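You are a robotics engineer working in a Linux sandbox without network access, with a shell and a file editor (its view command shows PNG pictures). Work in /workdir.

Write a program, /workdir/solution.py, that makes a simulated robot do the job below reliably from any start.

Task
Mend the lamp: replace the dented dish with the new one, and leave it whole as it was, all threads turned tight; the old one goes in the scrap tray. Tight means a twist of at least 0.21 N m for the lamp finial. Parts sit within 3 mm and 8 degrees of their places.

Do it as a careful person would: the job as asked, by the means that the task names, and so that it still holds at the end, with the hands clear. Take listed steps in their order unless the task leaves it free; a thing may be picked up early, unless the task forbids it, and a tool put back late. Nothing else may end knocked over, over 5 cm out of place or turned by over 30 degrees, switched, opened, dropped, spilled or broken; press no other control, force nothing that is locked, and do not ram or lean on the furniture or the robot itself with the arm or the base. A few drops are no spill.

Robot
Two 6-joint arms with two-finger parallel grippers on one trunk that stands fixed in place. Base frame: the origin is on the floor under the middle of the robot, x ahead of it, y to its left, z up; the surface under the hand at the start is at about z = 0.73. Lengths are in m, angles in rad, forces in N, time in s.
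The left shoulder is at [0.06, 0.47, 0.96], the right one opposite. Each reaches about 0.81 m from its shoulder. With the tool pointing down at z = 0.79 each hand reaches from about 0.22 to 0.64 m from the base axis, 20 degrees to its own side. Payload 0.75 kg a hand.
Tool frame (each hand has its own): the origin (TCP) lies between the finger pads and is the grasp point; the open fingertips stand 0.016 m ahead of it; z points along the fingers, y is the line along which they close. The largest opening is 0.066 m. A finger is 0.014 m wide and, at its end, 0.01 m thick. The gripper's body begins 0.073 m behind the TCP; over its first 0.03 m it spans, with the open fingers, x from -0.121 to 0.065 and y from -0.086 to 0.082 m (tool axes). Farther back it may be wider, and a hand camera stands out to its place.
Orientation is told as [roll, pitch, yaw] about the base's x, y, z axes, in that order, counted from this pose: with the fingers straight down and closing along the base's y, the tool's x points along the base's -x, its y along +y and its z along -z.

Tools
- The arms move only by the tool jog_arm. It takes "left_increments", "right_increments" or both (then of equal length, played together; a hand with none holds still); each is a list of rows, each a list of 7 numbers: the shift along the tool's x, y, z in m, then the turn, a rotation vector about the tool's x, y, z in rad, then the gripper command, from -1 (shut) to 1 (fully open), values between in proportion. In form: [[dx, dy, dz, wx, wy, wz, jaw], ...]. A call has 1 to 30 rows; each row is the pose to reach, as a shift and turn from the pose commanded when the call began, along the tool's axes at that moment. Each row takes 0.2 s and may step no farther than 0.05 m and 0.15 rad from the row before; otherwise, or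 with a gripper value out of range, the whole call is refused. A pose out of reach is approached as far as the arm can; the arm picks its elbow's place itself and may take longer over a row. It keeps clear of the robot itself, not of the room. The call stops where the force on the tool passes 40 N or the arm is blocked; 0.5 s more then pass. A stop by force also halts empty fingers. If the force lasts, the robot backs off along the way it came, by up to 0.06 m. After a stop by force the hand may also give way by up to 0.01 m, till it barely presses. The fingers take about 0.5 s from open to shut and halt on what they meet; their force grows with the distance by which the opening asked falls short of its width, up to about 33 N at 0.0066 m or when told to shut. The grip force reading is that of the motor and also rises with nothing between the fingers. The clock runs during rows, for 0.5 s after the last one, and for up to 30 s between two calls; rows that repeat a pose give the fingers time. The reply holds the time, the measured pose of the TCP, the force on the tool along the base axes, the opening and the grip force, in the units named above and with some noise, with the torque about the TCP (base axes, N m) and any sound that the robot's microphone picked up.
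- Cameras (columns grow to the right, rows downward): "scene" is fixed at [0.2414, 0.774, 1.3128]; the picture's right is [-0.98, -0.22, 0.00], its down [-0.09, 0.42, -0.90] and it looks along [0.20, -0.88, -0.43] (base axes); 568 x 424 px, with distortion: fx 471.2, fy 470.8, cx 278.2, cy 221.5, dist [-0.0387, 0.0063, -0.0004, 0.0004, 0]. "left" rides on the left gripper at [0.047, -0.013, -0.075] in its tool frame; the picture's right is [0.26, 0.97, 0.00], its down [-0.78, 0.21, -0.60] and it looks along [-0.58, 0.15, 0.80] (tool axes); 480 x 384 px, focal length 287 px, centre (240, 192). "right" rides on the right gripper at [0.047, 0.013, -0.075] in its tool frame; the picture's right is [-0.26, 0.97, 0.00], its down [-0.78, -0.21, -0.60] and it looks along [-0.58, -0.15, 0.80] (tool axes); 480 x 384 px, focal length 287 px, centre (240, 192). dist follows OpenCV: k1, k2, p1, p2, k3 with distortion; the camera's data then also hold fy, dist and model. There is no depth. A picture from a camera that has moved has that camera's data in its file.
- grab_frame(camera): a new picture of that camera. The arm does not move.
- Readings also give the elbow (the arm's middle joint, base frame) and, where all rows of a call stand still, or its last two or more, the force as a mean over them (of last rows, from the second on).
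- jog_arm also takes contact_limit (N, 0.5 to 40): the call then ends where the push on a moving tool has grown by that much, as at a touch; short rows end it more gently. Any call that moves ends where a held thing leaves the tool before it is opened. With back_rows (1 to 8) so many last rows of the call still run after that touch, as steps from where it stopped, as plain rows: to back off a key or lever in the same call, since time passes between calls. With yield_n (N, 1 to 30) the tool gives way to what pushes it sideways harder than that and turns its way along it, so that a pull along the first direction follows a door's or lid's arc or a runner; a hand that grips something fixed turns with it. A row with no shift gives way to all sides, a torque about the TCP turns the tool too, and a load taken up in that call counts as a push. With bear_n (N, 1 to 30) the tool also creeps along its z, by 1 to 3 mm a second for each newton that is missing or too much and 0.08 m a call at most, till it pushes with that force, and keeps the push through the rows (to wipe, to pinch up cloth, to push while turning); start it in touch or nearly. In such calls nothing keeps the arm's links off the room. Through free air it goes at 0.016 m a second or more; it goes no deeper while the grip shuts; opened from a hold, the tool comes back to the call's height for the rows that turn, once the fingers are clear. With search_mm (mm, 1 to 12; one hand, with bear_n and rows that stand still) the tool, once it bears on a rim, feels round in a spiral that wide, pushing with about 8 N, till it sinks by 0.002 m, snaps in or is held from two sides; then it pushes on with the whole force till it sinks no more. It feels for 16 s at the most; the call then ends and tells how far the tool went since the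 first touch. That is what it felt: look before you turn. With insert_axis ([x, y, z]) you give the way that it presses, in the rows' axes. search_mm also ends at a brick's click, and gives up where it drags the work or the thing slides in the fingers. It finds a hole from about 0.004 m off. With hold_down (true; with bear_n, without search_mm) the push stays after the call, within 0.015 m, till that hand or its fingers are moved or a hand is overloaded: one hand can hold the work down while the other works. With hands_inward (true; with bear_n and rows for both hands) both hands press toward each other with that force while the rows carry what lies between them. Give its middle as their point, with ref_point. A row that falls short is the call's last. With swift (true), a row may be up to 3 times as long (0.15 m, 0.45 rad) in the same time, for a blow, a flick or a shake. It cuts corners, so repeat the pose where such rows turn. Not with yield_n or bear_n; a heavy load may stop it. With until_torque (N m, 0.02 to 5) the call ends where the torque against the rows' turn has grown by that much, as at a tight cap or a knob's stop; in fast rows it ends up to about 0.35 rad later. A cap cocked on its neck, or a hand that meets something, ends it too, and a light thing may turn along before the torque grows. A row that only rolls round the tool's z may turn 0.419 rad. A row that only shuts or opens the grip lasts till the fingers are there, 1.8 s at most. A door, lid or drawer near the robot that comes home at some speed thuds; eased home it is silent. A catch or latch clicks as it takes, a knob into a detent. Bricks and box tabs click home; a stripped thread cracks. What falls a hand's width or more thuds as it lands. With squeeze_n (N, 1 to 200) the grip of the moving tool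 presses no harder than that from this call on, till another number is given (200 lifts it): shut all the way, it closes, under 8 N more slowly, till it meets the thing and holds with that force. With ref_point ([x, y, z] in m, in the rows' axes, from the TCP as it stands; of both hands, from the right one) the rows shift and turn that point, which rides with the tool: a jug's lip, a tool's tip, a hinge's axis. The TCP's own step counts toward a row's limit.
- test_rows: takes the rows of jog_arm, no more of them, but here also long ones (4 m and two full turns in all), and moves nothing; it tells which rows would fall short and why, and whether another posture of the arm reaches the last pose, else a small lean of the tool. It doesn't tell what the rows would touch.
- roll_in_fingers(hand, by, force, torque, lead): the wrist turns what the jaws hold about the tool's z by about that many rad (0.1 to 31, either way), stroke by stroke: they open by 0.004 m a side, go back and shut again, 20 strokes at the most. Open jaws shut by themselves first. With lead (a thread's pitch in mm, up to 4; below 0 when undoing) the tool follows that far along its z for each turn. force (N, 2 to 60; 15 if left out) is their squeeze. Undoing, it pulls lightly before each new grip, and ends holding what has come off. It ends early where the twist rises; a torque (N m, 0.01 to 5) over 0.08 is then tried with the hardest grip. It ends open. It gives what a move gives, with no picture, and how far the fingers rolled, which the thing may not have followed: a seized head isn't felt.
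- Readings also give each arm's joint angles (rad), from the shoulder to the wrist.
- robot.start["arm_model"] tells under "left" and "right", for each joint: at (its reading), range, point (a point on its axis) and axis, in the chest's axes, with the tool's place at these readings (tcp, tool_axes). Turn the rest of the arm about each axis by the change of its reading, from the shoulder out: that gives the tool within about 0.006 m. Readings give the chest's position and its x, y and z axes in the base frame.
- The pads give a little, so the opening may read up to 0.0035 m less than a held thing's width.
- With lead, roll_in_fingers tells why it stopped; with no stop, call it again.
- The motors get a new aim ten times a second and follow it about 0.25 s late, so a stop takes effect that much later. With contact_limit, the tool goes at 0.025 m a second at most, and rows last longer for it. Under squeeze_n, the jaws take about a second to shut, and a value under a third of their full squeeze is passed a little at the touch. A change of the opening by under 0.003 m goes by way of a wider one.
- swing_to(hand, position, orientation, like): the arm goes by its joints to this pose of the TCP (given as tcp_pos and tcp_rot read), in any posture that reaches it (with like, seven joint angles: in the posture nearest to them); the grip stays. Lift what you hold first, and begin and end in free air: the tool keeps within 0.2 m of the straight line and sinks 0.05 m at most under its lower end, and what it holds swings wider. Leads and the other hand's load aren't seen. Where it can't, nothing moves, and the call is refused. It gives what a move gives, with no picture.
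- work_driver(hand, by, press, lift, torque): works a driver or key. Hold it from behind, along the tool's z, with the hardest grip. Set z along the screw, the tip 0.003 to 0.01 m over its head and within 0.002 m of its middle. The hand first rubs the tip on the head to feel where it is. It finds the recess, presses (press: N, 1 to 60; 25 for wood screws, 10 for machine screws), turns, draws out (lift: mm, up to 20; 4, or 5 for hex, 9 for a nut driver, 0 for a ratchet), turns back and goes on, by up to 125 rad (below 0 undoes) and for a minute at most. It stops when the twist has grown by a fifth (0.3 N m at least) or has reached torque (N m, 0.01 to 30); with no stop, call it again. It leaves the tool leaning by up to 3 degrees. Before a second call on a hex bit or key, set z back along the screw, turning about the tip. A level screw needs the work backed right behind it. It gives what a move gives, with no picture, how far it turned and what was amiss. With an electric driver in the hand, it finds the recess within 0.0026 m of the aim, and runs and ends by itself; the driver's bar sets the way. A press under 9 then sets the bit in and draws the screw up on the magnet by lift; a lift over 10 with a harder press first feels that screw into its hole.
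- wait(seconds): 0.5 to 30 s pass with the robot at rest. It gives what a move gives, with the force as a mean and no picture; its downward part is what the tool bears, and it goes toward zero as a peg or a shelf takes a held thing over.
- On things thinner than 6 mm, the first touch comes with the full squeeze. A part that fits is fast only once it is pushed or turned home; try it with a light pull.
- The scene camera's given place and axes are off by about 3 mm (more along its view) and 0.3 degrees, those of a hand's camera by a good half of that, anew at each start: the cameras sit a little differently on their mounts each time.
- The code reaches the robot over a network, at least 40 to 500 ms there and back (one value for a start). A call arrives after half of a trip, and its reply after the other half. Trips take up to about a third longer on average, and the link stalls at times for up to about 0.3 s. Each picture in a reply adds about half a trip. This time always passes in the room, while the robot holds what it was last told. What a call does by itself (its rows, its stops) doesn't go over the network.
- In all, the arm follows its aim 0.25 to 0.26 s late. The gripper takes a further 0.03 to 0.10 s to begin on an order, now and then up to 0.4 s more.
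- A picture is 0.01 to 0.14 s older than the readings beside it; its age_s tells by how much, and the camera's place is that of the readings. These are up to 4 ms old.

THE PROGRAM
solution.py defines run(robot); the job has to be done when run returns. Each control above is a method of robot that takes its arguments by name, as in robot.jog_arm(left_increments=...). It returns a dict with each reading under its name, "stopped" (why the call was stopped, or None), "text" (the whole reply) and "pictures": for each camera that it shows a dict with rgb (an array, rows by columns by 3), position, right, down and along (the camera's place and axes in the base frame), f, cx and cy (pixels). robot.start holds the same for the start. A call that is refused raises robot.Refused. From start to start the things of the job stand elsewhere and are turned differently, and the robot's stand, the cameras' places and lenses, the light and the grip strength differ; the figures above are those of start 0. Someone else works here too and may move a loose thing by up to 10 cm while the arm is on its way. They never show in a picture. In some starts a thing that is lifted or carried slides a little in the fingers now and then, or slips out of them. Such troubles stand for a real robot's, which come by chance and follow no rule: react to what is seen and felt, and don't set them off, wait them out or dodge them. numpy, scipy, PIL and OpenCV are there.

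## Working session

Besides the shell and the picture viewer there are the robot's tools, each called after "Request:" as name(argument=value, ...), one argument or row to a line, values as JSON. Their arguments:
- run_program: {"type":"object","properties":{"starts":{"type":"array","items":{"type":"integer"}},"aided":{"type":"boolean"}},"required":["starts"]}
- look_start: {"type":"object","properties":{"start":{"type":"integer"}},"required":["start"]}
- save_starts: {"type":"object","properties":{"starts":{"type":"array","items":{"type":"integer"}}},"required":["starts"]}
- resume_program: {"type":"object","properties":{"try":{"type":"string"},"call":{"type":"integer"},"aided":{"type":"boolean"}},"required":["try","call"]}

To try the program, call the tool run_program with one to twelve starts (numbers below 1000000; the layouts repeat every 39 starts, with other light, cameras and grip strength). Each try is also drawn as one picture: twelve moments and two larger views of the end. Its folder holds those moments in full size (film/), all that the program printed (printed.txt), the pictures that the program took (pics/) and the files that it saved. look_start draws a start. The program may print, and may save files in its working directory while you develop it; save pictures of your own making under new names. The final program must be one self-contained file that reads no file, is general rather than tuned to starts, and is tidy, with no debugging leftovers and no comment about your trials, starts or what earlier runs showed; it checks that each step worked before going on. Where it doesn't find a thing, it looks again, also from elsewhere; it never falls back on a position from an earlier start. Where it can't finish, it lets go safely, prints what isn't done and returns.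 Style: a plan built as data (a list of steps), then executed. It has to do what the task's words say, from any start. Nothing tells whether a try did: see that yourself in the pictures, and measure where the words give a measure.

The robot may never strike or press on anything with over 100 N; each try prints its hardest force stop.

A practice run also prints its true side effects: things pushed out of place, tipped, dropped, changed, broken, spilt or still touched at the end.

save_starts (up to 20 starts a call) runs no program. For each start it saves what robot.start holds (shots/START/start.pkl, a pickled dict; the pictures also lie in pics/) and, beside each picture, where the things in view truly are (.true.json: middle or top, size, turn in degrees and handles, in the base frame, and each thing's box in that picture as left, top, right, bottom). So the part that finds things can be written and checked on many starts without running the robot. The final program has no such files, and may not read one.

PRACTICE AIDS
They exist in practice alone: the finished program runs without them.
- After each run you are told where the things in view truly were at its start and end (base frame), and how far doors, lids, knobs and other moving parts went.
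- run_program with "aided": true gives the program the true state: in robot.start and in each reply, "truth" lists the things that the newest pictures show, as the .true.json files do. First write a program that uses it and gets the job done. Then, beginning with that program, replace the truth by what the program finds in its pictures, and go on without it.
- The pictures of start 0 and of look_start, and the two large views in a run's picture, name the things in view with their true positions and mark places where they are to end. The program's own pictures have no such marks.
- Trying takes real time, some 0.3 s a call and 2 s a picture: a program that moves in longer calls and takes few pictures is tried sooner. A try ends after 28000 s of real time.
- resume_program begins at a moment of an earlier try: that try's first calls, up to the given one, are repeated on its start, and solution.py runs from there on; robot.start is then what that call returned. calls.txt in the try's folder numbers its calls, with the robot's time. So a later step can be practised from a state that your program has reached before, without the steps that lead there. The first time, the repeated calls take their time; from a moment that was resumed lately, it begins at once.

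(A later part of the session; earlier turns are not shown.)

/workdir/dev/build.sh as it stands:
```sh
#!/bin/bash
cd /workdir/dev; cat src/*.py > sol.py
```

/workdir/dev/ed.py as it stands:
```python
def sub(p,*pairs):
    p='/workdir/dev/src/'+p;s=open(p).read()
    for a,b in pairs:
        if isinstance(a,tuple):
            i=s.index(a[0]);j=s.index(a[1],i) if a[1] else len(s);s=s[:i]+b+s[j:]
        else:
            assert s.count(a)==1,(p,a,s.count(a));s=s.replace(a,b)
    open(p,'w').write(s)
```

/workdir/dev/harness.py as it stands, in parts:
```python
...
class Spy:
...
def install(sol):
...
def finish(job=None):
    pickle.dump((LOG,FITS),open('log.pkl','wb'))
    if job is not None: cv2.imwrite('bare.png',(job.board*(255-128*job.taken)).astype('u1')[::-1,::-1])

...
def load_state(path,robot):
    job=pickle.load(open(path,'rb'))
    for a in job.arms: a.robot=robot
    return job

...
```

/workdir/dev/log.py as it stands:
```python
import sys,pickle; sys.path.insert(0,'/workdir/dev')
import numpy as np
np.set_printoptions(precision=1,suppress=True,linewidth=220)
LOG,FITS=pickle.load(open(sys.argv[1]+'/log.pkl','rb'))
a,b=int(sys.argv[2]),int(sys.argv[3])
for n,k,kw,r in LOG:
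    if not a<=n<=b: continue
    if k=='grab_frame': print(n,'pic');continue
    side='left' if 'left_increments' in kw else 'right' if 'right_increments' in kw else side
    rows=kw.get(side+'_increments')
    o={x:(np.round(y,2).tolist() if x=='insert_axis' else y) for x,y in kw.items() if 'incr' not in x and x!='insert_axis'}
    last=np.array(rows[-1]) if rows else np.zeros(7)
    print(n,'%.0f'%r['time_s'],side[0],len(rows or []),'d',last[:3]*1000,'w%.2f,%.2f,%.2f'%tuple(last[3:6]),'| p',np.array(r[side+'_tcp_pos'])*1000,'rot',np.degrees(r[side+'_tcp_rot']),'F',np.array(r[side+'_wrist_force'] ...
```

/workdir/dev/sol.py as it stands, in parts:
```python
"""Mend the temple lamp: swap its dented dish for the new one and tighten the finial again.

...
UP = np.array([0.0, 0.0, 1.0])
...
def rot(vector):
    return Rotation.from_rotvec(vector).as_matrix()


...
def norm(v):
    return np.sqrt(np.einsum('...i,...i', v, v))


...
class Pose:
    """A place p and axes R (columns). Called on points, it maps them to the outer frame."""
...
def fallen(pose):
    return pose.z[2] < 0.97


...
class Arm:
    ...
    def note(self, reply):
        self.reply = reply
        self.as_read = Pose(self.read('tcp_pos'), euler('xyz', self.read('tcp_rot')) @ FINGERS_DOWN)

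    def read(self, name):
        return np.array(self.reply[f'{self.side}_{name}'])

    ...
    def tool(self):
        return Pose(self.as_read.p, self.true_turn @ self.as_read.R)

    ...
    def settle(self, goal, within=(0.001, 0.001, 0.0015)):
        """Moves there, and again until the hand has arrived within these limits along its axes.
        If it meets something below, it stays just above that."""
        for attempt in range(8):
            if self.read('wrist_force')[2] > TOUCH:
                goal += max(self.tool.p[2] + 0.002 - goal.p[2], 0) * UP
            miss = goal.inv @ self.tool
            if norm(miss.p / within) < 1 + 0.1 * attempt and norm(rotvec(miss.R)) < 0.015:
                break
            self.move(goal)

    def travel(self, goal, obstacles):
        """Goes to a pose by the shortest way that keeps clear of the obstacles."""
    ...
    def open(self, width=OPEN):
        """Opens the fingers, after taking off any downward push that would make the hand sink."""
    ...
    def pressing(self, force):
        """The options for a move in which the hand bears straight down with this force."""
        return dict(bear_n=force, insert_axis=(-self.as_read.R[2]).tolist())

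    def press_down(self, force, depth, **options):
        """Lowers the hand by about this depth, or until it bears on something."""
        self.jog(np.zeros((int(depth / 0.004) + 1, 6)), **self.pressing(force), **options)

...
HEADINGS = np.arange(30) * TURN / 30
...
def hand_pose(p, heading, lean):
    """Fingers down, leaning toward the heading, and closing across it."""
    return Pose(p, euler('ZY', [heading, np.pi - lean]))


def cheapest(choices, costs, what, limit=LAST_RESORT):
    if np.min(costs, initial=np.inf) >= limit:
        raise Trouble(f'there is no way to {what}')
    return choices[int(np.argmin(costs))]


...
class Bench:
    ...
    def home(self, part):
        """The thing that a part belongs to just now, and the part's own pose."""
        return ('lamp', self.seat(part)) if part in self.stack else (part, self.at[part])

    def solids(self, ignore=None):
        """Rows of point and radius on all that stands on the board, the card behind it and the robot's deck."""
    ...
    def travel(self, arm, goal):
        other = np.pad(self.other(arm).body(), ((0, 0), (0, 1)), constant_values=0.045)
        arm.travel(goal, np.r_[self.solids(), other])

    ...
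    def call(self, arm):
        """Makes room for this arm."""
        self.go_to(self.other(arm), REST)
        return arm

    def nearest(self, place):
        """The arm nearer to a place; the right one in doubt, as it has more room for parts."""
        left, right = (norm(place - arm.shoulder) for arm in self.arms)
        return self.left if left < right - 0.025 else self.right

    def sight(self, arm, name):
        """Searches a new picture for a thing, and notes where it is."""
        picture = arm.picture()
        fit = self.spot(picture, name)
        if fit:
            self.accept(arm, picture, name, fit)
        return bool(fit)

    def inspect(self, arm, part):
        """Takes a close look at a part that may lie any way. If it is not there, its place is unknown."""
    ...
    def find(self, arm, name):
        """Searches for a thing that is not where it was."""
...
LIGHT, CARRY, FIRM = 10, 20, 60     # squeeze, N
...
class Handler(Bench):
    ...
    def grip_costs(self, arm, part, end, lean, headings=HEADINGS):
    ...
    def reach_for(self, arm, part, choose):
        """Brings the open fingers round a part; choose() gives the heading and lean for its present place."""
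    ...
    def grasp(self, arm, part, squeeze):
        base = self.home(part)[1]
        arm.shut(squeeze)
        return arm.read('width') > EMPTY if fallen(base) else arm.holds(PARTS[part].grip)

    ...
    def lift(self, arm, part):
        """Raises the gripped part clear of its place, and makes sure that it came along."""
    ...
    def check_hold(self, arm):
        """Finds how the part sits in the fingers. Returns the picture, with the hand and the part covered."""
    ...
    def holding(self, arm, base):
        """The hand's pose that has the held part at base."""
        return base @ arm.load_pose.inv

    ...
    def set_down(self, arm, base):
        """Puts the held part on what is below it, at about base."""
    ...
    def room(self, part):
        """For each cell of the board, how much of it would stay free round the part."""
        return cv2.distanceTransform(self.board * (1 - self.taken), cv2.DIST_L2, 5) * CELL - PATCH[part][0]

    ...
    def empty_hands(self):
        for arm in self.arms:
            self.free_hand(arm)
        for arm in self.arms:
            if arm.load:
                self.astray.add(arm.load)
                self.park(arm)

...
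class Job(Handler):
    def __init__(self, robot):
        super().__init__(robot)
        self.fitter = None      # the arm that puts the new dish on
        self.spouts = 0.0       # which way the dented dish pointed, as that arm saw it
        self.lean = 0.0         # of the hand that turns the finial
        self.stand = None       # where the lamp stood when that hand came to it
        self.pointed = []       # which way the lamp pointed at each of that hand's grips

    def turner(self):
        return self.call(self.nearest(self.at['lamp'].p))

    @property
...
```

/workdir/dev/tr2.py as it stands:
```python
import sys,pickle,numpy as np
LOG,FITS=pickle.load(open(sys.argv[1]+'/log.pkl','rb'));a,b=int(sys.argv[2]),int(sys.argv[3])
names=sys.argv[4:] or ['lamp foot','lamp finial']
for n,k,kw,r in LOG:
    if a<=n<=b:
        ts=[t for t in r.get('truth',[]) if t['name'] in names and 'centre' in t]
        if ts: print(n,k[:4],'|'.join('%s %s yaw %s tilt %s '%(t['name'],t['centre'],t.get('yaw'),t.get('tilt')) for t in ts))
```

```bash
cd /workdir; python dev/log.py runs/039_start143 305 400 | cut -c1-215 | grep -v "pic$" | awk 'NR<60'; python dev/log.py runs/039_start143 305 550 | grep until_torque | cut -c1-200;  python dev/tr2.py runs/039_start143 305 550 | head -40 | cut -c1-200
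```

```text
306 817 r 21 d [ -23.6  214.2 -178.3] w-0.14,0.02,-0.95 | p [ 350.4  -10.7 1005.1] rot [  3.5  -9.7 102.3] F [4.7 7.  2.8] Tz 0.03 w 28.0  
308 820 r 6 d [10.3 -3.1 16.9] w-0.00,0.00,-0.00 | p [356.1 -18.7 981.3] rot [  4.   -9.1 102.3] F [-3.  -3.7 -4. ] Tz -0.02 w 28.0  
309 822 r 5 d [-1.9  0.4  3.3] w0.00,-0.01,-0.00 | p [355.  -16.2 979.7] rot [  3.9  -9.7 102.5] F [-4.  -5.2 -3.5] Tz -0.02 w 28.0  
310 824 r 6 d [0. 0. 0.] w0.00,0.00,0.00 | p [355.6 -15.4 975.5] rot [  3.4 -10.1 102.4] F [4.  5.6 5.8] Tz 0.00 w 28.0 {'bear_n': 3} 
312 827 r 5 d [-1.8  0.6 -9.8] w0.00,0.00,-0.00 | p [355.6 -16.  981. ] rot [  3.6  -9.8 102.4] F [4.2 5.1 2.1] Tz 0.04 w 28.0  
313 829 r 5 d [ 0.9  3.2 -5.4] w-0.00,0.01,-0.00 | p [353.5 -18.6 983.6] rot [  3.9  -9.6 102.4] F [5.8 8.6 3.1] Tz 0.09 w 28.0  
314 830 r 5 d [ 0.7 -0.1  5.2] w0.00,0.00,-0.00 | p [352.9 -18.5 978.4] rot [  3.6  -9.3 102.7] F [ 0.5  0.1 -2.8] Tz 0.00 w 28.0  
315 832 r 6 d [0. 0. 0.] w0.00,0.00,0.00 | p [353.  -17.2 973.9] rot [  3.2  -9.6 102.6] F [6.3 8.5 8.5] Tz 0.02 w 28.0 {'bear_n': 3} 
317 840 r 21 d [-2.1  0.5  5.9] w0.18,0.01,1.59 | p [350.1 -16.2 970.8] rot [ 3.3 -3.6 11.7] F [ -8.7 -13.1   6.8] Tz 0.03 w 28.0 {'until_torque': 0.12, 'bear_n': 3} 
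319 842 r 1 d [-0.2  0.2 -2.8] w0.00,0.00,0.00 | p [350.1 -16.  970.8] rot [ 3.1 -3.4 11.5] F [ -8.  -11.5   3.9] Tz 0.05 w 28.0  
320 843 r 1 d [0. 0. 0.] w0.00,0.00,0.00 | p [350.4 -15.4 967.4] rot [ 2.9 -3.2 11.2] F [-2.2 -2.7  1.5] Tz 0.03 w 66.0  
321 848 r 20 d [-1.7 -2.8  5.2] w-0.20,0.01,-1.59 | p [352.3 -17.8 960.3] rot [  4.2  -9.7 102.1] F [ -6.8 -10.1  -2.3] Tz 0.00 w 66.0  
323 851 r 5 d [ -4.1   0.9 -18.1] w0.03,-0.01,-0.01 | p [352.9 -17.2 970.5] rot [  3.   -9.7 103. ] F [ 2.8  3.9 -0.4] Tz 0.03 w 66.0  
324 852 r 5 d [-1.9 -1.4 -2.5] w0.00,-0.01,0.01 | p [354.1 -14.6 976.8] rot [  2.7 -10.5 102.5] F [1.3 2.7 2. ] Tz 0.03 w 66.0  
325 854 r 5 d [1.4 0.1 3.4] w-0.01,0.01,-0.00 | p [353.8 -15.7 974.4] rot [  2.8 -10.2 102.8] F [-5.5 -8.5 -2.8] Tz 0.00 w 66.0  
326 857 r 1 d [0. 0. 0.] w0.00,0.00,0.00 | p [352.9 -15.1 974.4] rot [  2.9 -10.2 102.9] F [-3.  -5.3 -1.2] Tz -0.06 w 28.2 {'squeeze_n': 20} 
327 864 r 21 d [-1.2 -0.9  5.6] w0.19,0.01,1.60 | p [351.1 -12.7 971.1] rot [ 3.5 -4.2 11.6] F [-6.9 -9.3  6.4] Tz 0.05 w 28.2 {'until_torque': 0.12, 'bear_n': 3} 
328 865 r 1 d [-0.2  0.1 -2.4] w0.00,0.00,0.00 | p [351.  -12.7 971.1] rot [ 3.5 -4.2 11.4] F [ -7.4 -12.    2.2] Tz 0.05 w 28.2  
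329 866 r 1 d [0. 0. 0.] w0.00,0.00,0.00 | p [352.3 -13.1 966.2] rot [ 3.  -3.7 11.1] F [ -7.  -10.1  -3.7] Tz 0.01 w 65.9  
330 871 r 20 d [-0.  -2.9  5.2] w-0.19,0.01,-1.59 | p [354.4 -15.5 961.2] rot [  3.3  -9.7 102.1] F [-7.5 -9.8 -2.4] Tz -0.03 w 65.9  
332 874 r 5 d [ -4.8   3.8 -16.2] w0.02,-0.01,-0.01 | p [351.1 -13.8 969.4] rot [  2.8  -9.8 102.8] F [ 7.9 10.2  2.5] Tz -0.01 w 65.9  
333 876 r 5 d [-1.2 -1.4 -3.6] w-0.00,-0.01,0.00 | p [353.2 -13.4 976.1] rot [  2.8 -10.5 102.5] F [ 1.9  0.8 -0.2] Tz -0.01 w 65.9  
334 877 r 5 d [-0.1  0.4  3.2] w-0.00,0.01,-0.00 | p [352.8 -12.8 975.3] rot [  2.4 -10.1 102.8] F [3.3 4.5 2.1] Tz 0.02 w 65.9  
335 880 r 1 d [0. 0. 0.] w0.00,0.00,0.00 | p [351.4 -12.3 975.1] rot [  2.5 -10.1 102.9] F [-1.2 -1.7  0.6] Tz -0.06 w 28.2 {'squeeze_n': 20} 
336 881 r 1 d [ 1.6 -0.6 -0.3] w0.00,0.00,0.00 | p [351.5 -12.4 975.1] rot [  2.6 -10.1 102.9] F [1.7 3.5 2.5] Tz -0.05 w 28.2  
337 888 r 20 d [-1.  -0.7  5.6] w0.19,0.02,1.59 | p [350.4 -12.7 971.6] rot [ 3.3 -4.1 11.7] F [ -7.9 -12.4   6. ] Tz 0.06 w 28.2 {'until_torque': 0.12, 'bear_n': 3} 
338 889 r 1 d [-0.1  0.1 -2. ] w0.00,0.00,0.00 | p [350.5 -12.5 971.7] rot [ 3.2 -4.1 11.6] F [ -7.9 -12.    3.4] Tz 0.06 w 28.2  
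339 890 r 1 d [0. 0. 0.] w0.00,0.00,0.00 | p [351.3 -12.6 964.2] rot [ 2.5 -3.7 11.4] F [ -6.1 -10.3  -3.4] Tz 0.03 w 66.1  
340 895 r 21 d [-2.  -0.5  5.5] w-0.19,-0.01,-1.59 | p [354.5 -12.1 958.3] rot [  3.   -9.8 102.3] F [-6.7 -8.7 -3.1] Tz -0.07 w 66.1  
342 898 r 5 d [ -2.6   4.5 -19. ] w0.01,-0.01,-0.01 | p [352.5 -13.9 967.4] rot [  3.1  -9.7 103.2] F [-3.  -3.  -4.2] Tz -0.06 w 66.1  
343 900 r 5 d [-2.2 -0.4 -4.9] w0.00,-0.01,0.00 | p [353.2 -12.2 971.5] rot [  2.8 -10.1 102.7] F [ 5.   8.5 -0.3] Tz 0.02 w 66.1  
344 902 r 1 d [0. 0. 0.] w0.00,0.00,0.00 | p [351.6 -12.3 971.6] rot [  3.1 -10.1 102.8] F [ 4.1  5.9 -0.5] Tz 0.02 w 28.0 {'squeeze_n': 20} 
345 903 r 1 d [ 1.8 -0.4 -0.3] w0.00,0.00,0.00 | p [351.5 -12.5 971.5] rot [  3.  -10.1 102.8] F [ 8.3 13.5  2.2] Tz 0.01 w 28.0  
346 908 r 20 d [-1.8 -0.7  5.8] w0.19,0.01,1.59 | p [350.3 -10.8 968.3] rot [ 3.7 -4.8 12.2] F [ -8.9 -13.1   6.6] Tz 0.04 w 28.3 {'until_torque': 0.12, 'bear_n': 3} 
347 909 r 1 d [-0.2  0.2 -2.6] w0.00,0.00,0.00 | p [350.4 -10.5 968.4] rot [ 3.7 -4.7 11.8] F [-4.  -5.5  6.1] Tz 0.04 w 28.3  
348 910 r 1 d [0. 0. 0.] w0.00,0.00,0.00 | p [351.9 -10.6 964.4] rot [ 3.5 -4.6 11.5] F [-1.1 -2.6  1.9] Tz 0.01 w 66.3  
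349 915 r 20 d [ 0.2 -1.5  5.2] w-0.21,0.02,-1.58 | p [352.2 -11.9 956.1] rot [  3.7 -10.1 102.6] F [ -7.5 -10.1  -2.2] Tz -0.05 w 66.3  
351 918 r 6 d [ -4.4   3.4 -21. ] w0.03,-0.00,-0.01 | p [351.1 -11.5 969.7] rot [  3.  -10.2 102.7] F [7.6 9.3 1.8] Tz 0.01 w 66.3  
352 920 r 5 d [-1.3 -1.  -3.1] w-0.00,-0.00,-0.00 | p [351.5 -11.2 974.6] rot [  2.8 -10.2 102.8] F [-1.8 -1.5 -2.1] Tz 0.00 w 66.3  
353 922 r 5 d [-0.2 -0.7  1.7] w-0.00,-0.00,-0.00 | p [352.1 -10.2 975.5] rot [  3.  -10.4 103.2] F [-0.4 -0.3  0.5] Tz 0.03 w 66.3  
354 923 r 5 d [0.8 0.  2.5] w0.00,0.00,0.01 | p [352.8 -10.9 971.9] rot [  2.9 -10.1 102.5] F [-4.  -5.5 -2.9] Tz -0.05 w 66.3  
355 925 r 5 d [-0.7  0.7 -0.8] w-0.00,-0.00,-0.01 | p [352.  -10.1 973.4] rot [  3.1 -10.4 102.9] F [3.9 6.2 2.6] Tz 0.04 w 66.3  
356 928 r 1 d [0. 0. 0.] w0.00,0.00,0.00 | p [350.5  -9.7 971.9] rot [  3.1 -10.2 103. ] F [3.5 3.4 2. ] Tz -0.04 w 27.9 {'squeeze_n': 20} 
357 928 r 1 d [ 2.8 -0.5 -0.5] w0.00,0.00,0.00 | p [350.5  -9.9 971.8] rot [  3.1 -10.2 103. ] F [ 7.3 10.5  4.9] Tz -0.02 w 27.9  
358 934 r 20 d [-1.1 -1.5  5.7] w0.19,0.01,1.59 | p [350.9 -10.5 968.7] rot [ 3.8 -4.5 12.3] F [ -8.9 -11.9   5.7] Tz 0.05 w 28.1 {'until_torque': 0.12, 'bear_n': 3} 
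359 935 r 1 d [-0.1  0.1 -1.7] w0.00,0.00,0.00 | p [351.  -10.3 968.8] rot [ 3.8 -4.4 12.2] F [ -8.5 -12.8   5.3] Tz 0.06 w 28.1  
360 936 r 1 d [0. 0. 0.] w0.00,0.00,0.00 | p [352.7  -9.6 964.3] rot [ 3.8 -4.3 11.5] F [0.5 0.5 2.3] Tz -0.01 w 65.7  
361 941 r 20 d [0.4 1.  5.4] w-0.21,0.03,-1.59 | p [351.8  -9.4 955.2] rot [  4.2  -9.6 102.7] F [-7.4 -9.8 -2.5] Tz -0.07 w 65.7  
363 944 r 6 d [ -2.1   3.5 -22.1] w0.04,-0.01,-0.01 | p [351.9 -11.5 969.5] rot [  2.9  -9.9 102.9] F [3.  4.2 0.8] Tz 0.04 w 65.7  
364 946 r 5 d [-1.6 -0.2 -2.2] w0.00,-0.00,-0.00 | p [351.3 -10.4 972.1] rot [  2.9 -10.3 103.2] F [-1.4 -0.5 -2.7] Tz -0.02 w 65.7  
365 948 r 1 d [0. 0. 0.] w0.00,0.00,0.00 | p [350.9 -10.1 972.3] rot [  3.  -10.4 103.3] F [6.7 9.6 5.9] Tz 0.03 w 27.9 {'squeeze_n': 20} 
366 949 r 1 d [ 2.9 -0.6 -0.6] w0.00,0.00,0.00 | p [350.9 -10.1 972.3] rot [  3.  -10.6 103.4] F [ 7.9 11.7  5. ] Tz -0.04 w 27.9  
367 955 r 21 d [-1.2 -0.6  5.7] w0.21,0.01,1.59 | p [350.1 -10.4 968.6] rot [ 3.9 -5.3 12.1] F [ -7.7 -12.    6.9] Tz 0.08 w 28.1 {'until_torque': 0.12, 'bear_n': 3} 
368 956 r 1 d [-0.3  0.2 -2.9] w0.00,0.00,0.00 | p [350.2 -10.1 968.7] rot [ 3.7 -5.1 11.9] F [ -8.5 -12.    3.9] Tz 0.02 w 28.1  
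369 957 r 1 d [0. 0. 0.] w0.00,0.00,0.00 | p [351.1 -10.9 963.2] rot [ 3.1 -4.7 11.7] F [ -5.4 -10.8  -3.6] Tz 0.01 w 66.3  
370 962 r 20 d [-2.6  0.6  5.6] w-0.22,0.01,-1.58 | p [355.5  -9.8 957.3] rot [  3.2 -10.6 102.5] F [-7.8 -9.9 -2.1] Tz -0.04 w 66.3  
372 965 r 6 d [ -3.4   6.3 -19.5] w0.02,0.00,-0.01 | p [350.9 -11.1 970.6] rot [  2.9  -9.9 103.2] F [-3.2 -5.  -2.6] Tz -0.03 w 66.3  
373 967 r 5 d [-0.9 -1.2 -1.4] w0.00,-0.00,0.00 | p [351.3 -10.3 973.5] rot [  2.7 -10.1 103. ] F [-4.4 -5.7 -2.5] Tz -0.02 w 66.3  
374 969 r 1 d [0. 0. 0.] w0.00,0.00,0.00 | p [350.4  -9.7 972.2] rot [  2.7 -10.2 103.1] F [-1.8 -1.6  0.1] Tz -0.02 w 27.8 {'squeeze_n': 20} 
317 840 r 21 d [-2.1  0.5  5.9] w0.18,0.01,1.59 | p [350.1 -16.2 970.8] rot [ 3.3 -3.6 11.7] F [ -8.7 -13.1   6.8] Tz 0.03 w 28.0 {'until_torque': 0.12, 'bear_n': 3} 
327 864 r 21 d [-1.2 -0.9  5.6] w0.19,0.01,1.60 | p [351.1 -12.7 971.1] rot [ 3.5 -4.2 11.6] F [-6.9 -9.3  6.4] Tz 0.05 w 28.2 {'until_torque': 0.12, 'bear_n': 3} 
337 888 r 20 d [-1.  -0.7  5.6] w0.19,0.02,1.59 | p [350.4 -12.7 971.6] rot [ 3.3 -4.1 11.7] F [ -7.9 -12.4   6. ] Tz 0.06 w 28.2 {'until_torque': 0.12, 'bear_n': 3} 
346 908 r 20 d [-1.8 -0.7  5.8] w0.19,0.01,1.59 | p [350.3 -10.8 968.3] rot [ 3.7 -4.8 12.2] F [ -8.9 -13.1   6.6] Tz 0.04 w 28.3 {'until_torque': 0.12, 'bear_n': 3} 
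358 934 r 20 d [-1.1 -1.5  5.7] w0.19,0.01,1.59 | p [350.9 -10.5 968.7] rot [ 3.8 -4.5 12.3] F [ -8.9 -11.9   5.7] Tz 0.05 w 28.1 {'until_torque': 0.12, 'bear_n': 3} 
367 955 r 21 d [-1.2 -0.6  5.7] w0.21,0.01,1.59 | p [350.1 -10.4 968.6] rot [ 3.9 -5.3 12.1] F [ -7.7 -12.    6.9] Tz 0.08 w 28.1 {'until_torque': 0.12, 'bear_n': 3} 
376 977 r 20 d [-1.5 -1.3  5.7] w0.19,0.02,1.59 | p [350.5  -9.7 968.9] rot [ 3.6 -4.5 12.1] F [ -9.2 -11.3   5.7] Tz 0.06 w 27.9 {'until_torque': 0.12, 'bear_n': 3} 
387 1001 r 20 d [-1.3 -1.1  5.7] w0.20,0.01,1.59 | p [350.3  -9.5 968. ] rot [ 3.5 -4.5 12.3] F [ -8.6 -12.4   5.8] Tz 0.08 w 28.1 {'until_torque': 0.12, 'bear_n': 3} 
397 1023 r 21 d [-1.1 -1.8  5.7] w0.20,0.01,1.59 | p [350.9  -9.1 967.2] rot [ 3.4 -4.7 12.2] F [ -8.5 -12.3   6.5] Tz 0.03 w 27.9 {'until_torque': 0.12, 'bear_n': 3} 
409 1050 r 21 d [-1.5 -0.7  5.8] w0.19,0.01,1.59 | p [349.8  -9.6 968.3] rot [ 3.9 -4.3 12.2] F [-6.8 -9.   7.5] Tz 0.04 w 28.3 {'until_torque': 0.12, 'bear_n': 3} 
419 1071 r 21 d [-0.4 -1.8  5.5] w0.20,0.02,1.59 | p [350.7  -9.3 971.1] rot [ 3.6 -4.8 12.2] F [ -7.9 -11.    7.4] Tz 0.07 w 28.0 {'until_torque': 0.12, 'bear_n': 3} 
429 1094 r 20 d [-2.2 -0.   5.9] w0.19,0.01,1.59 | p [349.7  -9.4 963.6] rot [ 3.8 -4.6 12.2] F [ -8.7 -13.4   6.8] Tz 0.05 w 28.1 {'until_torque': 0.12, 'bear_n': 3} 
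438 1115 r 20 d [-2.8  0.3  6.1] w0.19,0.01,1.59 | p [349.   -9.  963.6] rot [ 3.9 -4.6 12.5] F [ -7.9 -13.5   6.8] Tz 0.04 w 28.2 {'until_torque': 0.12, 'bear_n': 3} 
450 1143 r 21 d [-2.3 -0.8  5.9] w0.19,0.01,1.59 | p [350.2  -8.3 970. ] rot [ 3.8 -4.1 12.1] F [ -7.9 -11.1   7.3] Tz 0.03 w 28.3 {'until_torque': 0.12, 'bear_n': 3} 
459 1164 r 21 d [-1.5 -0.9  5.8] w0.20,0.02,1.59 | p [350.6  -8.2 967.6] rot [ 3.4 -4.6 12.3] F [ -8.1 -13.2   6.9] Tz 0.03 w 28.1 {'until_torque': 0.12, 'bear_n': 3} 
469 1188 r 20 d [-1.7 -1.1  5.8] w0.20,0.02,1.59 | p [351.   -8.  965.9] rot [ 3.2 -4.5 12.3] F [-2.3 -3.7 10.9] Tz 0.02 w 28.2 {'until_torque': 0.12, 'bear_n': 3} 
479 1211 r 21 d [-2.1 -0.2  5.9] w0.20,0.02,1.59 | p [349.7  -8.5 966.1] rot [ 3.2 -4.6 11.9] F [ -7.1 -11.4   5.5] Tz 0.00 w 28.3 {'until_torque': 0.12, 'bear_n': 3} 
489 1233 r 21 d [-0.7 -2.4  5.6] w0.21,0.02,1.59 | p [351.7  -8.2 965.6] rot [ 3.3 -5.  11.9] F [-5.8 -7.8  6.6] Tz 0.04 w 28.1 {'until_torque': 0.12, 'bear_n': 3} 
501 1258 r 20 d [-1.7 -0.8  5.8] w0.20,0.02,1.59 | p [350.7  -8.4 965.5] rot [ 3.2 -4.4 12.5] F [-6.6 -9.6  7.2] Tz 0.04 w 28.1 {'until_torque': 0.12, 'bear_n': 3} 
511 1281 r 20 d [-1.1 -1.7  5.7] w0.19,0.01,1.59 | p [351.7  -7.6 963.5] rot [ 3.6 -4.1 12.2] F [ -8.3 -10.2   6. ] Tz 0.04 w 28.1 {'until_torque': 0.12, 'bear_n': 3} 
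520 1301 r 21 d [-0.9 -1.5  5.7] w0.20,0.02,1.59 | p [351.4  -7.9 967.3] rot [ 3.3 -4.9 11.8] F [ -8.2 -11.2   6.8] Tz 0.06 w 27.7 {'until_torque': 0.12, 'bear_n': 3} 
529 1323 r 21 d [-2.2  0.   6. ] w0.19,0.01,1.60 | p [350.1  -8.3 964. ] rot [ 4.  -4.7 12.2] F [ -8.3 -11.6   5.7] Tz 0.04 w 28.1 {'until_torque': 0.12, 'bear_n': 3} 
538 1345 r 21 d [-1.1 -1.7  5.7] w0.20,0.01,1.59 | p [351.8  -8.  963.7] rot [ 3.7 -4.4 12.1] F [ -7.8 -12.1   6.8] Tz 0.04 w 28.2 {'until_torque': 0.12, 'bear_n': 3} 
547 1368 r 21 d [-1.7 -1.3  5.8] w0.21,0.03,1.59 | p [351.6  -7.9 965.7] rot [ 3.3 -6.  31.8] F [1.1 2.5 2.8] Tz -0.16 w 28.2 {'until_torque': 0.12, 'bear_n': 3} stopped in row 17 (right hand): the to
305 grab lamp foot [0.352, -0.011, 0.847] yaw -112.0 tilt 0 |lamp finial [0.502, -0.141, 0.809] yaw -99.0 tilt 0 
306 jog_ lamp foot [0.352, -0.011, 0.847] yaw -112.0 tilt 0 |lamp finial [0.35, -0.004, 1.004] yaw -46.0 tilt 1 
307 grab lamp foot [0.352, -0.011, 0.847] yaw -112.0 tilt 0 |lamp finial [0.35, -0.004, 1.004] yaw -46.0 tilt 1 
308 jog_ lamp foot [0.352, -0.011, 0.847] yaw -112.0 tilt 0 |lamp finial [0.355, -0.012, 0.98] yaw -46.0 tilt 1 
309 jog_ lamp foot [0.352, -0.011, 0.847] yaw -112.0 tilt 0 |lamp finial [0.354, -0.01, 0.979] yaw -46.0 tilt 1 
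310 jog_ lamp foot [0.352, -0.011, 0.847] yaw -112.0 tilt 0 |lamp finial [0.355, -0.009, 0.974] yaw -46.0 tilt 0 
311 grab lamp foot [0.352, -0.011, 0.847] yaw -112.0 tilt 0 |lamp finial [0.355, -0.009, 0.974] yaw -46.0 tilt 0 
312 jog_ lamp foot [0.352, -0.011, 0.847] yaw -112.0 tilt 0 |lamp finial [0.355, -0.01, 0.98] yaw -46.0 tilt 1 
313 jog_ lamp foot [0.352, -0.011, 0.847] yaw -112.0 tilt 0 |lamp finial [0.353, -0.012, 0.982] yaw -46.0 tilt 1 
314 jog_ lamp foot [0.352, -0.011, 0.847] yaw -112.0 tilt 0 |lamp finial [0.352, -0.012, 0.977] yaw -45.0 tilt 1 
315 jog_ lamp foot [0.352, -0.011, 0.847] yaw -112.0 tilt 0 |lamp finial [0.352, -0.011, 0.973] yaw -45.0 tilt 0 
316 grab lamp foot [0.352, -0.011, 0.847] yaw -112.0 tilt 0 |lamp finial [0.352, -0.011, 0.973] yaw -45.0 tilt 0 
317 jog_ lamp foot [0.353, -0.011, 0.847] yaw -112.0 tilt 0 |lamp finial [0.353, -0.011, 0.973] yaw -136.0 tilt 0 
318 grab lamp foot [0.353, -0.011, 0.847] yaw -112.0 tilt 0 |lamp finial [0.353, -0.011, 0.973] yaw -136.0 tilt 0 
319 jog_ lamp foot [0.353, -0.011, 0.847] yaw -112.0 tilt 0 |lamp finial [0.353, -0.011, 0.973] yaw -136.0 tilt 0 
320 jog_ lamp foot [0.352, -0.011, 0.847] yaw -112.0 tilt 0 |lamp finial [0.352, -0.011, 0.973] yaw -136.0 tilt 0 
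321 jog_ lamp foot [0.352, -0.011, 0.847] yaw -112.0 tilt 0 |lamp finial [0.352, -0.011, 0.973] yaw -136.0 tilt 0 
322 grab lamp foot [0.352, -0.011, 0.847] yaw -112.0 tilt 0 |lamp finial [0.352, -0.011, 0.973] yaw -136.0 tilt 0 
323 jog_ lamp foot [0.352, -0.011, 0.847] yaw -112.0 tilt 0 |lamp finial [0.352, -0.011, 0.973] yaw -136.0 tilt 0 
324 jog_ lamp foot [0.352, -0.011, 0.847] yaw -112.0 tilt 0 |lamp finial [0.352, -0.011, 0.973] yaw -136.0 tilt 0 
325 jog_ lamp foot [0.352, -0.011, 0.847] yaw -112.0 tilt 0 |lamp finial [0.352, -0.011, 0.973] yaw -136.0 tilt 0 
326 jog_ lamp foot [0.353, -0.011, 0.847] yaw -112.0 tilt 0 |lamp finial [0.353, -0.011, 0.973] yaw -136.0 tilt 0 
327 jog_ lamp foot [0.351, -0.008, 0.847] yaw -115.0 tilt 0 |lamp finial [0.351, -0.008, 0.972] yaw 133.0 tilt 0 
328 jog_ lamp foot [0.351, -0.008, 0.847] yaw -115.0 tilt 0 |lamp finial [0.351, -0.008, 0.972] yaw 133.0 tilt 0 
329 jog_ lamp foot [0.351, -0.008, 0.847] yaw -115.0 tilt 0 |lamp finial [0.351, -0.008, 0.972] yaw 133.0 tilt 0 
330 jog_ lamp foot [0.351, -0.008, 0.847] yaw -115.0 tilt 0 |lamp finial [0.351, -0.008, 0.972] yaw 133.0 tilt 0 
331 grab lamp foot [0.351, -0.008, 0.847] yaw -115.0 tilt 0 |lamp finial [0.351, -0.008, 0.972] yaw 133.0 tilt 0 
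332 jog_ lamp foot [0.351, -0.008, 0.847] yaw -115.0 tilt 0 |lamp finial [0.351, -0.008, 0.972] yaw 133.0 tilt 0 
333 jog_ lamp foot [0.351, -0.008, 0.847] yaw -115.0 tilt 0 |lamp finial [0.351, -0.008, 0.972] yaw 133.0 tilt 0 
334 jog_ lamp foot [0.351, -0.008, 0.847] yaw -115.0 tilt 0 |lamp finial [0.351, -0.008, 0.972] yaw 133.0 tilt 0 
335 jog_ lamp foot [0.351, -0.008, 0.847] yaw -115.0 tilt 0 |lamp finial [0.351, -0.008, 0.973] yaw 133.0 tilt 0 
336 jog_ lamp foot [0.351, -0.008, 0.847] yaw -115.0 tilt 0 |lamp finial [0.351, -0.008, 0.972] yaw 133.0 tilt 0 
337 jog_ lamp foot [0.351, -0.008, 0.847] yaw -115.0 tilt 0 |lamp finial [0.351, -0.008, 0.972] yaw 44.0 tilt 0 
338 jog_ lamp foot [0.351, -0.008, 0.847] yaw -115.0 tilt 0 |lamp finial [0.351, -0.008, 0.972] yaw 44.0 tilt 0 
339 jog_ lamp foot [0.351, -0.008, 0.847] yaw -115.0 tilt 0 |lamp finial [0.351, -0.008, 0.972] yaw 44.0 tilt 0 
340 jog_ lamp foot [0.351, -0.008, 0.847] yaw -115.0 tilt 0 |lamp finial [0.351, -0.008, 0.972] yaw 44.0 tilt 0 
341 grab lamp foot [0.351, -0.008, 0.847] yaw -115.0 tilt 0 |lamp finial [0.351, -0.008, 0.972] yaw 44.0 tilt 0 
342 jog_ lamp foot [0.351, -0.008, 0.847] yaw -115.0 tilt 0 |lamp finial [0.351, -0.008, 0.972] yaw 44.0 tilt 0 
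343 jog_ lamp foot [0.351, -0.008, 0.847] yaw -115.0 tilt 0 |lamp finial [0.351, -0.008, 0.972] yaw 44.0 tilt 0 
344 jog_ lamp foot [0.351, -0.008, 0.847] yaw -115.0 tilt 0 |lamp finial [0.351, -0.008, 0.972] yaw 44.0 tilt 0 Traceback (most recent call last):
  File "/workdir/dev/tr2.py", line 7, in <module>
    if ts: print(n,k[:4],'|'.join('%s %s yaw %s tilt %s '%(t['name'],t['centre'],t.get('yaw'),t.get('tilt')) for t in ts))
           ~~~~~^^^^^^^^^^^^^^^^^^^^^^^^^^^^^^^^^^^^^^^^^^^^^^^^^^^^^^^^^^^^^^^^^^^^^^^^^^^^^^^^^^^^^^^^^^^^^^^^^^^^^^^^^^
BrokenPipeError: [Errno 32] Broken pipe
```

```bash
cd /workdir/dev; PYTHONPATH=. python - <<'EOF'
from ed import sub
sub('e_job.py',(('    def nearest(self, place):','    def sight('),'''    def nearest(self, place, rather=None):
        """The arm nearer to a place. In doubt it is the given one, or else the right one, which has more room."""
        return min(self.arms, key=lambda arm: norm(place - arm.shoulder) - 0.025 * (arm is self.right)
                   - 0.05 * (arm is rather))

'''))
sub('g_steps.py',
 ("        self.lean = 0.0         # of the hand that turns the finial\n","        self.turning = None     # the arm that turns the finial\n        self.lean = 0.0         # of its hand\n"),
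 ("        return self.call(self.nearest(self.at['lamp'].p))\n","        self.turning = self.nearest(self.at['lamp'].p, self.turning)\n        return self.call(self.turning)\n"))
EOF
cd ..; bash dev/build.sh; ls runs/039_start189/state; cat > dev/exp6.py <<'EOF'
import sys,os,traceback,pickle,json; sys.path.insert(0,'/workdir/dev')
import numpy as np
import harness as H, sol
from sol import *
def run(robot):
    H.install(sol); robot=H.Spy(robot)
    job=H.load_state('/workdir/runs/039_start189/state/162.pkl',robot);H.S['job']=job;job.turning=None
    for a in job.arms: a.note(robot.start)
    arm=job.right;part='dented dish'
    def truth(): t=H.T.get(part,{});return t.get('centre'),t.get('tilt')
    job.inspect(arm,part);print('state',truth())
    if (truth()[1] or 0)<150: return
    orig=sol.grip_pose
    for lean,fwd,press in [(0.2,0.004,1),(0.6,0.006,1),(0.4,0.006,1),(0.2,0.004,0),(0.6,0.006,0),(0.4,0.006,0),(0.1,0.002,1)]:
        def gp(part,base,heading,lean):
            hand=orig(part,base,heading,lean);ahead=rot(heading*UP)[:,0]
            if not fallen(base): return hand
            hand=hand_pose([0,0,0],heading,lean)
            return hand+(base(0.0045*UP)-hand([-0.007*min(lean/0.2,1),0,0.016]))
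        sol.grip_pose=gp
        try:
            choose=lambda:(cheapest(HEADINGS,job.grip_costs(arm,part,job.home(part),lean),'x'),lean)
            job.reach_for(arm,part,choose)
            if press: arm.press_down(3,0.004)
            print('lean',lean,'press',press,'before',truth(),'F',arm.read('wrist_force'),'tcp',arm.tool.p*1000)
            job.grasp(arm,part,CARRY);print('  width',arm.read('width'),truth(),'tcp',arm.tool.p*1000)
            job.lift(arm,part);print('  lifted',truth())
            base=Pose(arm.tool(arm.load_pose.p)+[0,0,-.042],(arm.tool@arm.load_pose).R)
            arm.travel(arm.tool+[-.04,-.03,.05],job.solids());job.check_hold(arm);print('  carried',truth())
            arm.travel(job.holding(arm,base+.04*UP),job.solids())
            job.set_down(arm,base);print('  put',truth())
        except Trouble as e:
            print('  trouble',e,truth())
            try:
                job.empty_hands()
                if part not in job.at: job.find(arm,part)
                else: job.inspect(arm,part)
            except Trouble as e: print(e);break
    H.finish(job)
EOF
cp dev/exp6.py solution.py
```

```text
000.pkl
010.pkl
100.pkl
118.pkl
134.pkl
153.pkl
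162.pkl
178.pkl
183.pkl
199.pkl
204.pkl
225.pkl
230.pkl
246.pkl
251.pkl
267.pkl
272.pkl
```

Request:
resume_program(
  try="039_start189",
  call=162,
  aided=true,
)

```text
start 189: the program ran to its end; ended at 714 s after 131 calls; force stops 0; side effects: ol dish old was dropped, not set down; picture: runs/040_start189/film.png
truly, at the start (base frame, m): lamp foot middle [0.374, -0.178, 0.847], turned -97.0 degrees; long stem middle [0.374, -0.178, 0.818], turned -97.0 degrees; dish middle [0.361, -0.372, 0.765], turned 115.0 degrees; short stem middle [0.374, -0.178, 0.905], turned -97.0 degrees; lotus collar middle [0.374, -0.178, 0.932], turned -97.0 degrees; lamp finial middle [0.374, -0.178, 0.967], turned -97.0 degrees; dented dish middle [0.374, -0.178, 0.867], turned -97.0 degrees; scrap tray top [0.467, 0.099, 0.749], turned -90.0 degrees; scrap tray middle [0.467, 0.099, 0.757], turned -90.0 degrees; red work board middle [0.452, -0.176, 0.737], turned -90.0 degrees
truly, at the end (base frame, m): lamp foot middle [0.378, -0.178, 0.847], turned -92.0 degrees; long stem middle [0.378, -0.178, 0.818], turned -92.0 degrees; dish middle [0.361, -0.372, 0.765], turned 115.0 degrees; short stem middle [0.546, -0.199, 0.763], turned -55.0 degrees; lotus collar middle [0.511, -0.432, 0.754], turned -150.0 degrees; lamp finial middle [0.513, -0.313, 0.771], turned -74.0 degrees; dented dish middle [0.524, -0.036, 0.765], turned -28.0 degrees; scrap tray top [0.467, 0.099, 0.749], turned -90.0 degrees; red work board middle [0.452, -0.176, 0.737], turned -90.0 degrees; scrap tray middle [0.467, 0.099, 0.757], turned -90.0 degrees; leaflet middle [0.762, -0.202, 0.863], turned -93.0 degrees
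state ([0.506, -0.086, 0.765], 180)
lean 0.2 press 1 before ([0.506, -0.086, 0.765], 180) F [0.9 2.  1.8] tcp [495.1 -83.8 799.2]
  trouble the part slipped out of the fingers ([0.509, -0.084, 0.765], 180)
lean 0.6 press 1 before ([0.522, -0.091, 0.765], 180) F [-3.8 -6.4  3.5] tcp [492.2 -60.6 793.4]
  width 0.0001 ([0.53, -0.097, 0.765], 180) tcp [491.8 -58.5 793.3]
  trouble the dented dish slipped out of the fingers ([0.53, -0.096, 0.765], 180)
lean 0.4 press 1 before ([0.533, -0.094, 0.766], 174) F [9.4 2.  7.8] tcp [ 531.4 -104.5  797.4]
  width 0.0 ([0.522, -0.063, 0.768], 164) tcp [519.4 -98.3 791.4]
  trouble the dented dish slipped out of the fingers ([0.525, -0.057, 0.765], 180)
lean 0.2 press 0 before ([0.525, -0.057, 0.765], 180) F [ 4.7  3.5 -1.3] tcp [514.3 -54.3 800.2]
  trouble the part slipped out of the fingers ([0.527, -0.055, 0.765], 180)
lean 0.6 press 0 before ([0.527, -0.049, 0.765], 180) F [2.8 0.4 1.8] tcp [532.5 -61.  796.6]
  width 0.0 ([0.526, -0.041, 0.765], 180) tcp [535.7 -62.4 798.7]
  trouble the dented dish slipped out of the fingers ([0.525, -0.041, 0.765], 180)
lean 0.4 press 0 before ([0.527, -0.038, 0.765], 178) F [4.4 1.7 8. ] tcp [523.4 -44.2 799.8]
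  width 0.0388 ([0.527, -0.037, 0.765], 180) tcp [523.8 -44.4 802. ]
  trouble the dented dish slipped out of the fingers ([0.524, -0.036, 0.765], 180)
  trouble there is no way to x ([0.524, -0.036, 0.765], 180)
```

```bash
cd /workdir; python dev/log.py runs/040_start189 4 22 | cut -c1-200; python - <<'EOF'
import re
s=open('dev/exp6.py').read()
s=s.replace("for lean,fwd,press in [(0.2,0.004,1),(0.6,0.006,1),(0.4,0.006,1),(0.2,0.004,0),(0.6,0.006,0),(0.4,0.006,0),(0.1,0.002,1)]:","for lean,sq,press in [(0.0,8,3),(0.0,20,3),(0.0,4,3),(0.1,8,3),(0.1,20,6),(0.2,8,3),(0.2,20,6)]:")
s=s.replace("if press: arm.press_down(3,0.004)","arm.open(0.05);arm.press_down(press,0.016)")
s=s.replace("job.grasp(arm,part,CARRY);","arm.jaw=-1.0;arm.jog(np.zeros((10,6)),squeeze_n=sq,**arm.pressing(press));")
s=s.replace("'press',press,","'sq',sq,'press',press,")
s=s.replace("except Trouble as e: print(e);break","except Trouble as e: print(e);break")
open('dev/exp6.py','w').write(s)
EOF
cp dev/exp6.py solution.py
```

```text
4 pic
5 372 r 1 d [0. 0. 0.] w0.00,0.00,0.00 | p [487.6 -92.2 839.8] rot [ -0.8 -15.1  48.4] F [-3.4 -2.6 -1.8] Tz 0.03 w 56.1  
6 374 r 7 d [-0.9  0.1 41.8] w0.00,-0.01,0.00 | p [497.3 -82.1 801.4] rot [ -0.6 -15.9  47.8] F [ 6.6  6.2 -1.1] Tz -0.01 w 56.1  
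7 pic
8 376 r 5 d [ 3.4 -0.   1.2] w0.00,0.00,-0.01 | p [495.  -83.8 799.4] rot [ -1.3 -15.7  48.5] F [ 5.8  4.9 -1.1] Tz 0.02 w 56.1  
9 377 r 2 d [0. 0. 0.] w0.00,0.00,0.00 | p [495.1 -83.8 799.2] rot [ -1.3 -15.8  48.5] F [0.9 2.  1.8] Tz 0.01 w 56.1 {'bear_n': 3} 
10 379 r 1 d [0. 0. 0.] w0.00,0.00,0.00 | p [495.9 -81.2 806. ] rot [ -1.1 -16.6  48.6] F [3.1 2.9 0.5] Tz 0.05 w 9.1 {'squeeze_n': 20} stopped in row 1 (right hand): the held thing left
11 380 l 1 d [0. 0. 0.] w0.00,0.00,0.00 | p [ 269.2  417.7 1118.8] rot [1.8 0.2 0.1] F [ 0.1 -0.7  0.4] Tz 0.03 w 66.0  
12 381 l 1 d [0. 0. 0.] w0.00,0.00,0.00 | p [ 269.2  417.7 1118.8] rot [1.8 0.2 0.1] F [-0.6  0.4  0.4] Tz 0.03 w 66.0  
13 382 r 1 d [0. 0. 0.] w0.00,0.00,0.00 | p [495.8 -81.2 806. ] rot [ -1.1 -16.6  48.7] F [2.  3.  0.7] Tz 0.03 w 34.9  
14 384 r 9 d [ -5.2  -1.2 -74.5] w-0.00,0.00,-0.00 | p [483.6 -93.1 874.3] rot [ -1.  -16.1  48.8] F [ 6.9  6.  -0.5] Tz -0.01 w 34.9  
15 385 r 1 d [0. 0. 0.] w0.00,0.00,0.00 | p [484.5 -93.9 874.1] rot [ -1.2 -16.2  48.5] F [ 6.2  6.5 -0.8] Tz 0.03 w 66.0  
16 387 r 7 d [ -7.6   7.9 -41. ] w-0.00,0.21,0.01 | p [475.7 -91.5 920.2] rot [-1.2 -4.5 47.9] F [-7.  -6.7 -1.1] Tz 0.00 w 66.0  
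17 pic
18 403 r 25 d [-21.7  34.4  89. ] w0.43,-0.48,1.42 | p [471.1 -48.1 830.5] rot [  5.  -35.2 -38.8] F [ 4.6  6.4 -0.3] Tz -0.15 w 66.0  
19 pic
20 405 r 1 d [0. 0. 0.] w0.00,0.00,0.00 | p [471.  -48.4 830.8] rot [  4.9 -35.2 -38.7] F [-4.8 -7.1 -0.3] Tz 0.12 w 56.0  
21 407 r 7 d [ 8.5 -1.2 44. ] w0.00,-0.01,0.00 | p [486.8 -55.2 794. ] rot [  5.2 -35.7 -38.8] F [ -7.5 -12.7   1.4] Tz 0.14 w 56.0  
22 pic
```

Request:
resume_program(
  try="039_start189",
  call=162,
  aided=true,
)

```text
start 189: the program ran to its end; ended at 395 s after 18 calls; force stops 0; side effects: ol dish old was dropped, not set down; picture: runs/041_start189/film.png
truly, at the start (base frame, m): lamp foot middle [0.374, -0.178, 0.847], turned -97.0 degrees; long stem middle [0.374, -0.178, 0.818], turned -97.0 degrees; dish middle [0.361, -0.372, 0.765], turned 115.0 degrees; short stem middle [0.374, -0.178, 0.905], turned -97.0 degrees; lotus collar middle [0.374, -0.178, 0.932], turned -97.0 degrees; lamp finial middle [0.374, -0.178, 0.967], turned -97.0 degrees; dented dish middle [0.374, -0.178, 0.867], turned -97.0 degrees; scrap tray top [0.467, 0.099, 0.749], turned -90.0 degrees; scrap tray middle [0.467, 0.099, 0.757], turned -90.0 degrees; red work board middle [0.452, -0.176, 0.737], turned -90.0 degrees
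truly, at the end (base frame, m): lamp foot middle [0.378, -0.178, 0.847], turned -92.0 degrees; long stem middle [0.378, -0.178, 0.818], turned -92.0 degrees; dish middle [0.361, -0.372, 0.765], turned 115.0 degrees; short stem middle [0.546, -0.199, 0.763], turned -55.0 degrees; lotus collar middle [0.511, -0.432, 0.754], turned -150.0 degrees; lamp finial middle [0.513, -0.313, 0.771], turned -74.0 degrees; dented dish middle [0.505, -0.086, 0.765], turned -8.0 degrees; scrap tray top [0.467, 0.099, 0.749], turned -90.0 degrees; red work board middle [0.452, -0.176, 0.737], turned -90.0 degrees; scrap tray middle [0.467, 0.099, 0.757], turned -90.0 degrees; leaflet middle [0.762, -0.202, 0.863], turned -93.0 degrees
state ([0.506, -0.086, 0.765], 180)
lean 0.0 sq 8 press 3 before ([0.506, -0.087, 0.765], 180) F [-10.2  -9.5   9.1] tcp [503.7 -74.5 797.7]
  width 0.04 ([0.505, -0.086, 0.765], 180) tcp [506.2 -72.5 802.1]
  trouble the dented dish slipped out of the fingers ([0.505, -0.086, 0.765], 180)
the dented dish slipped out of the fingers
```

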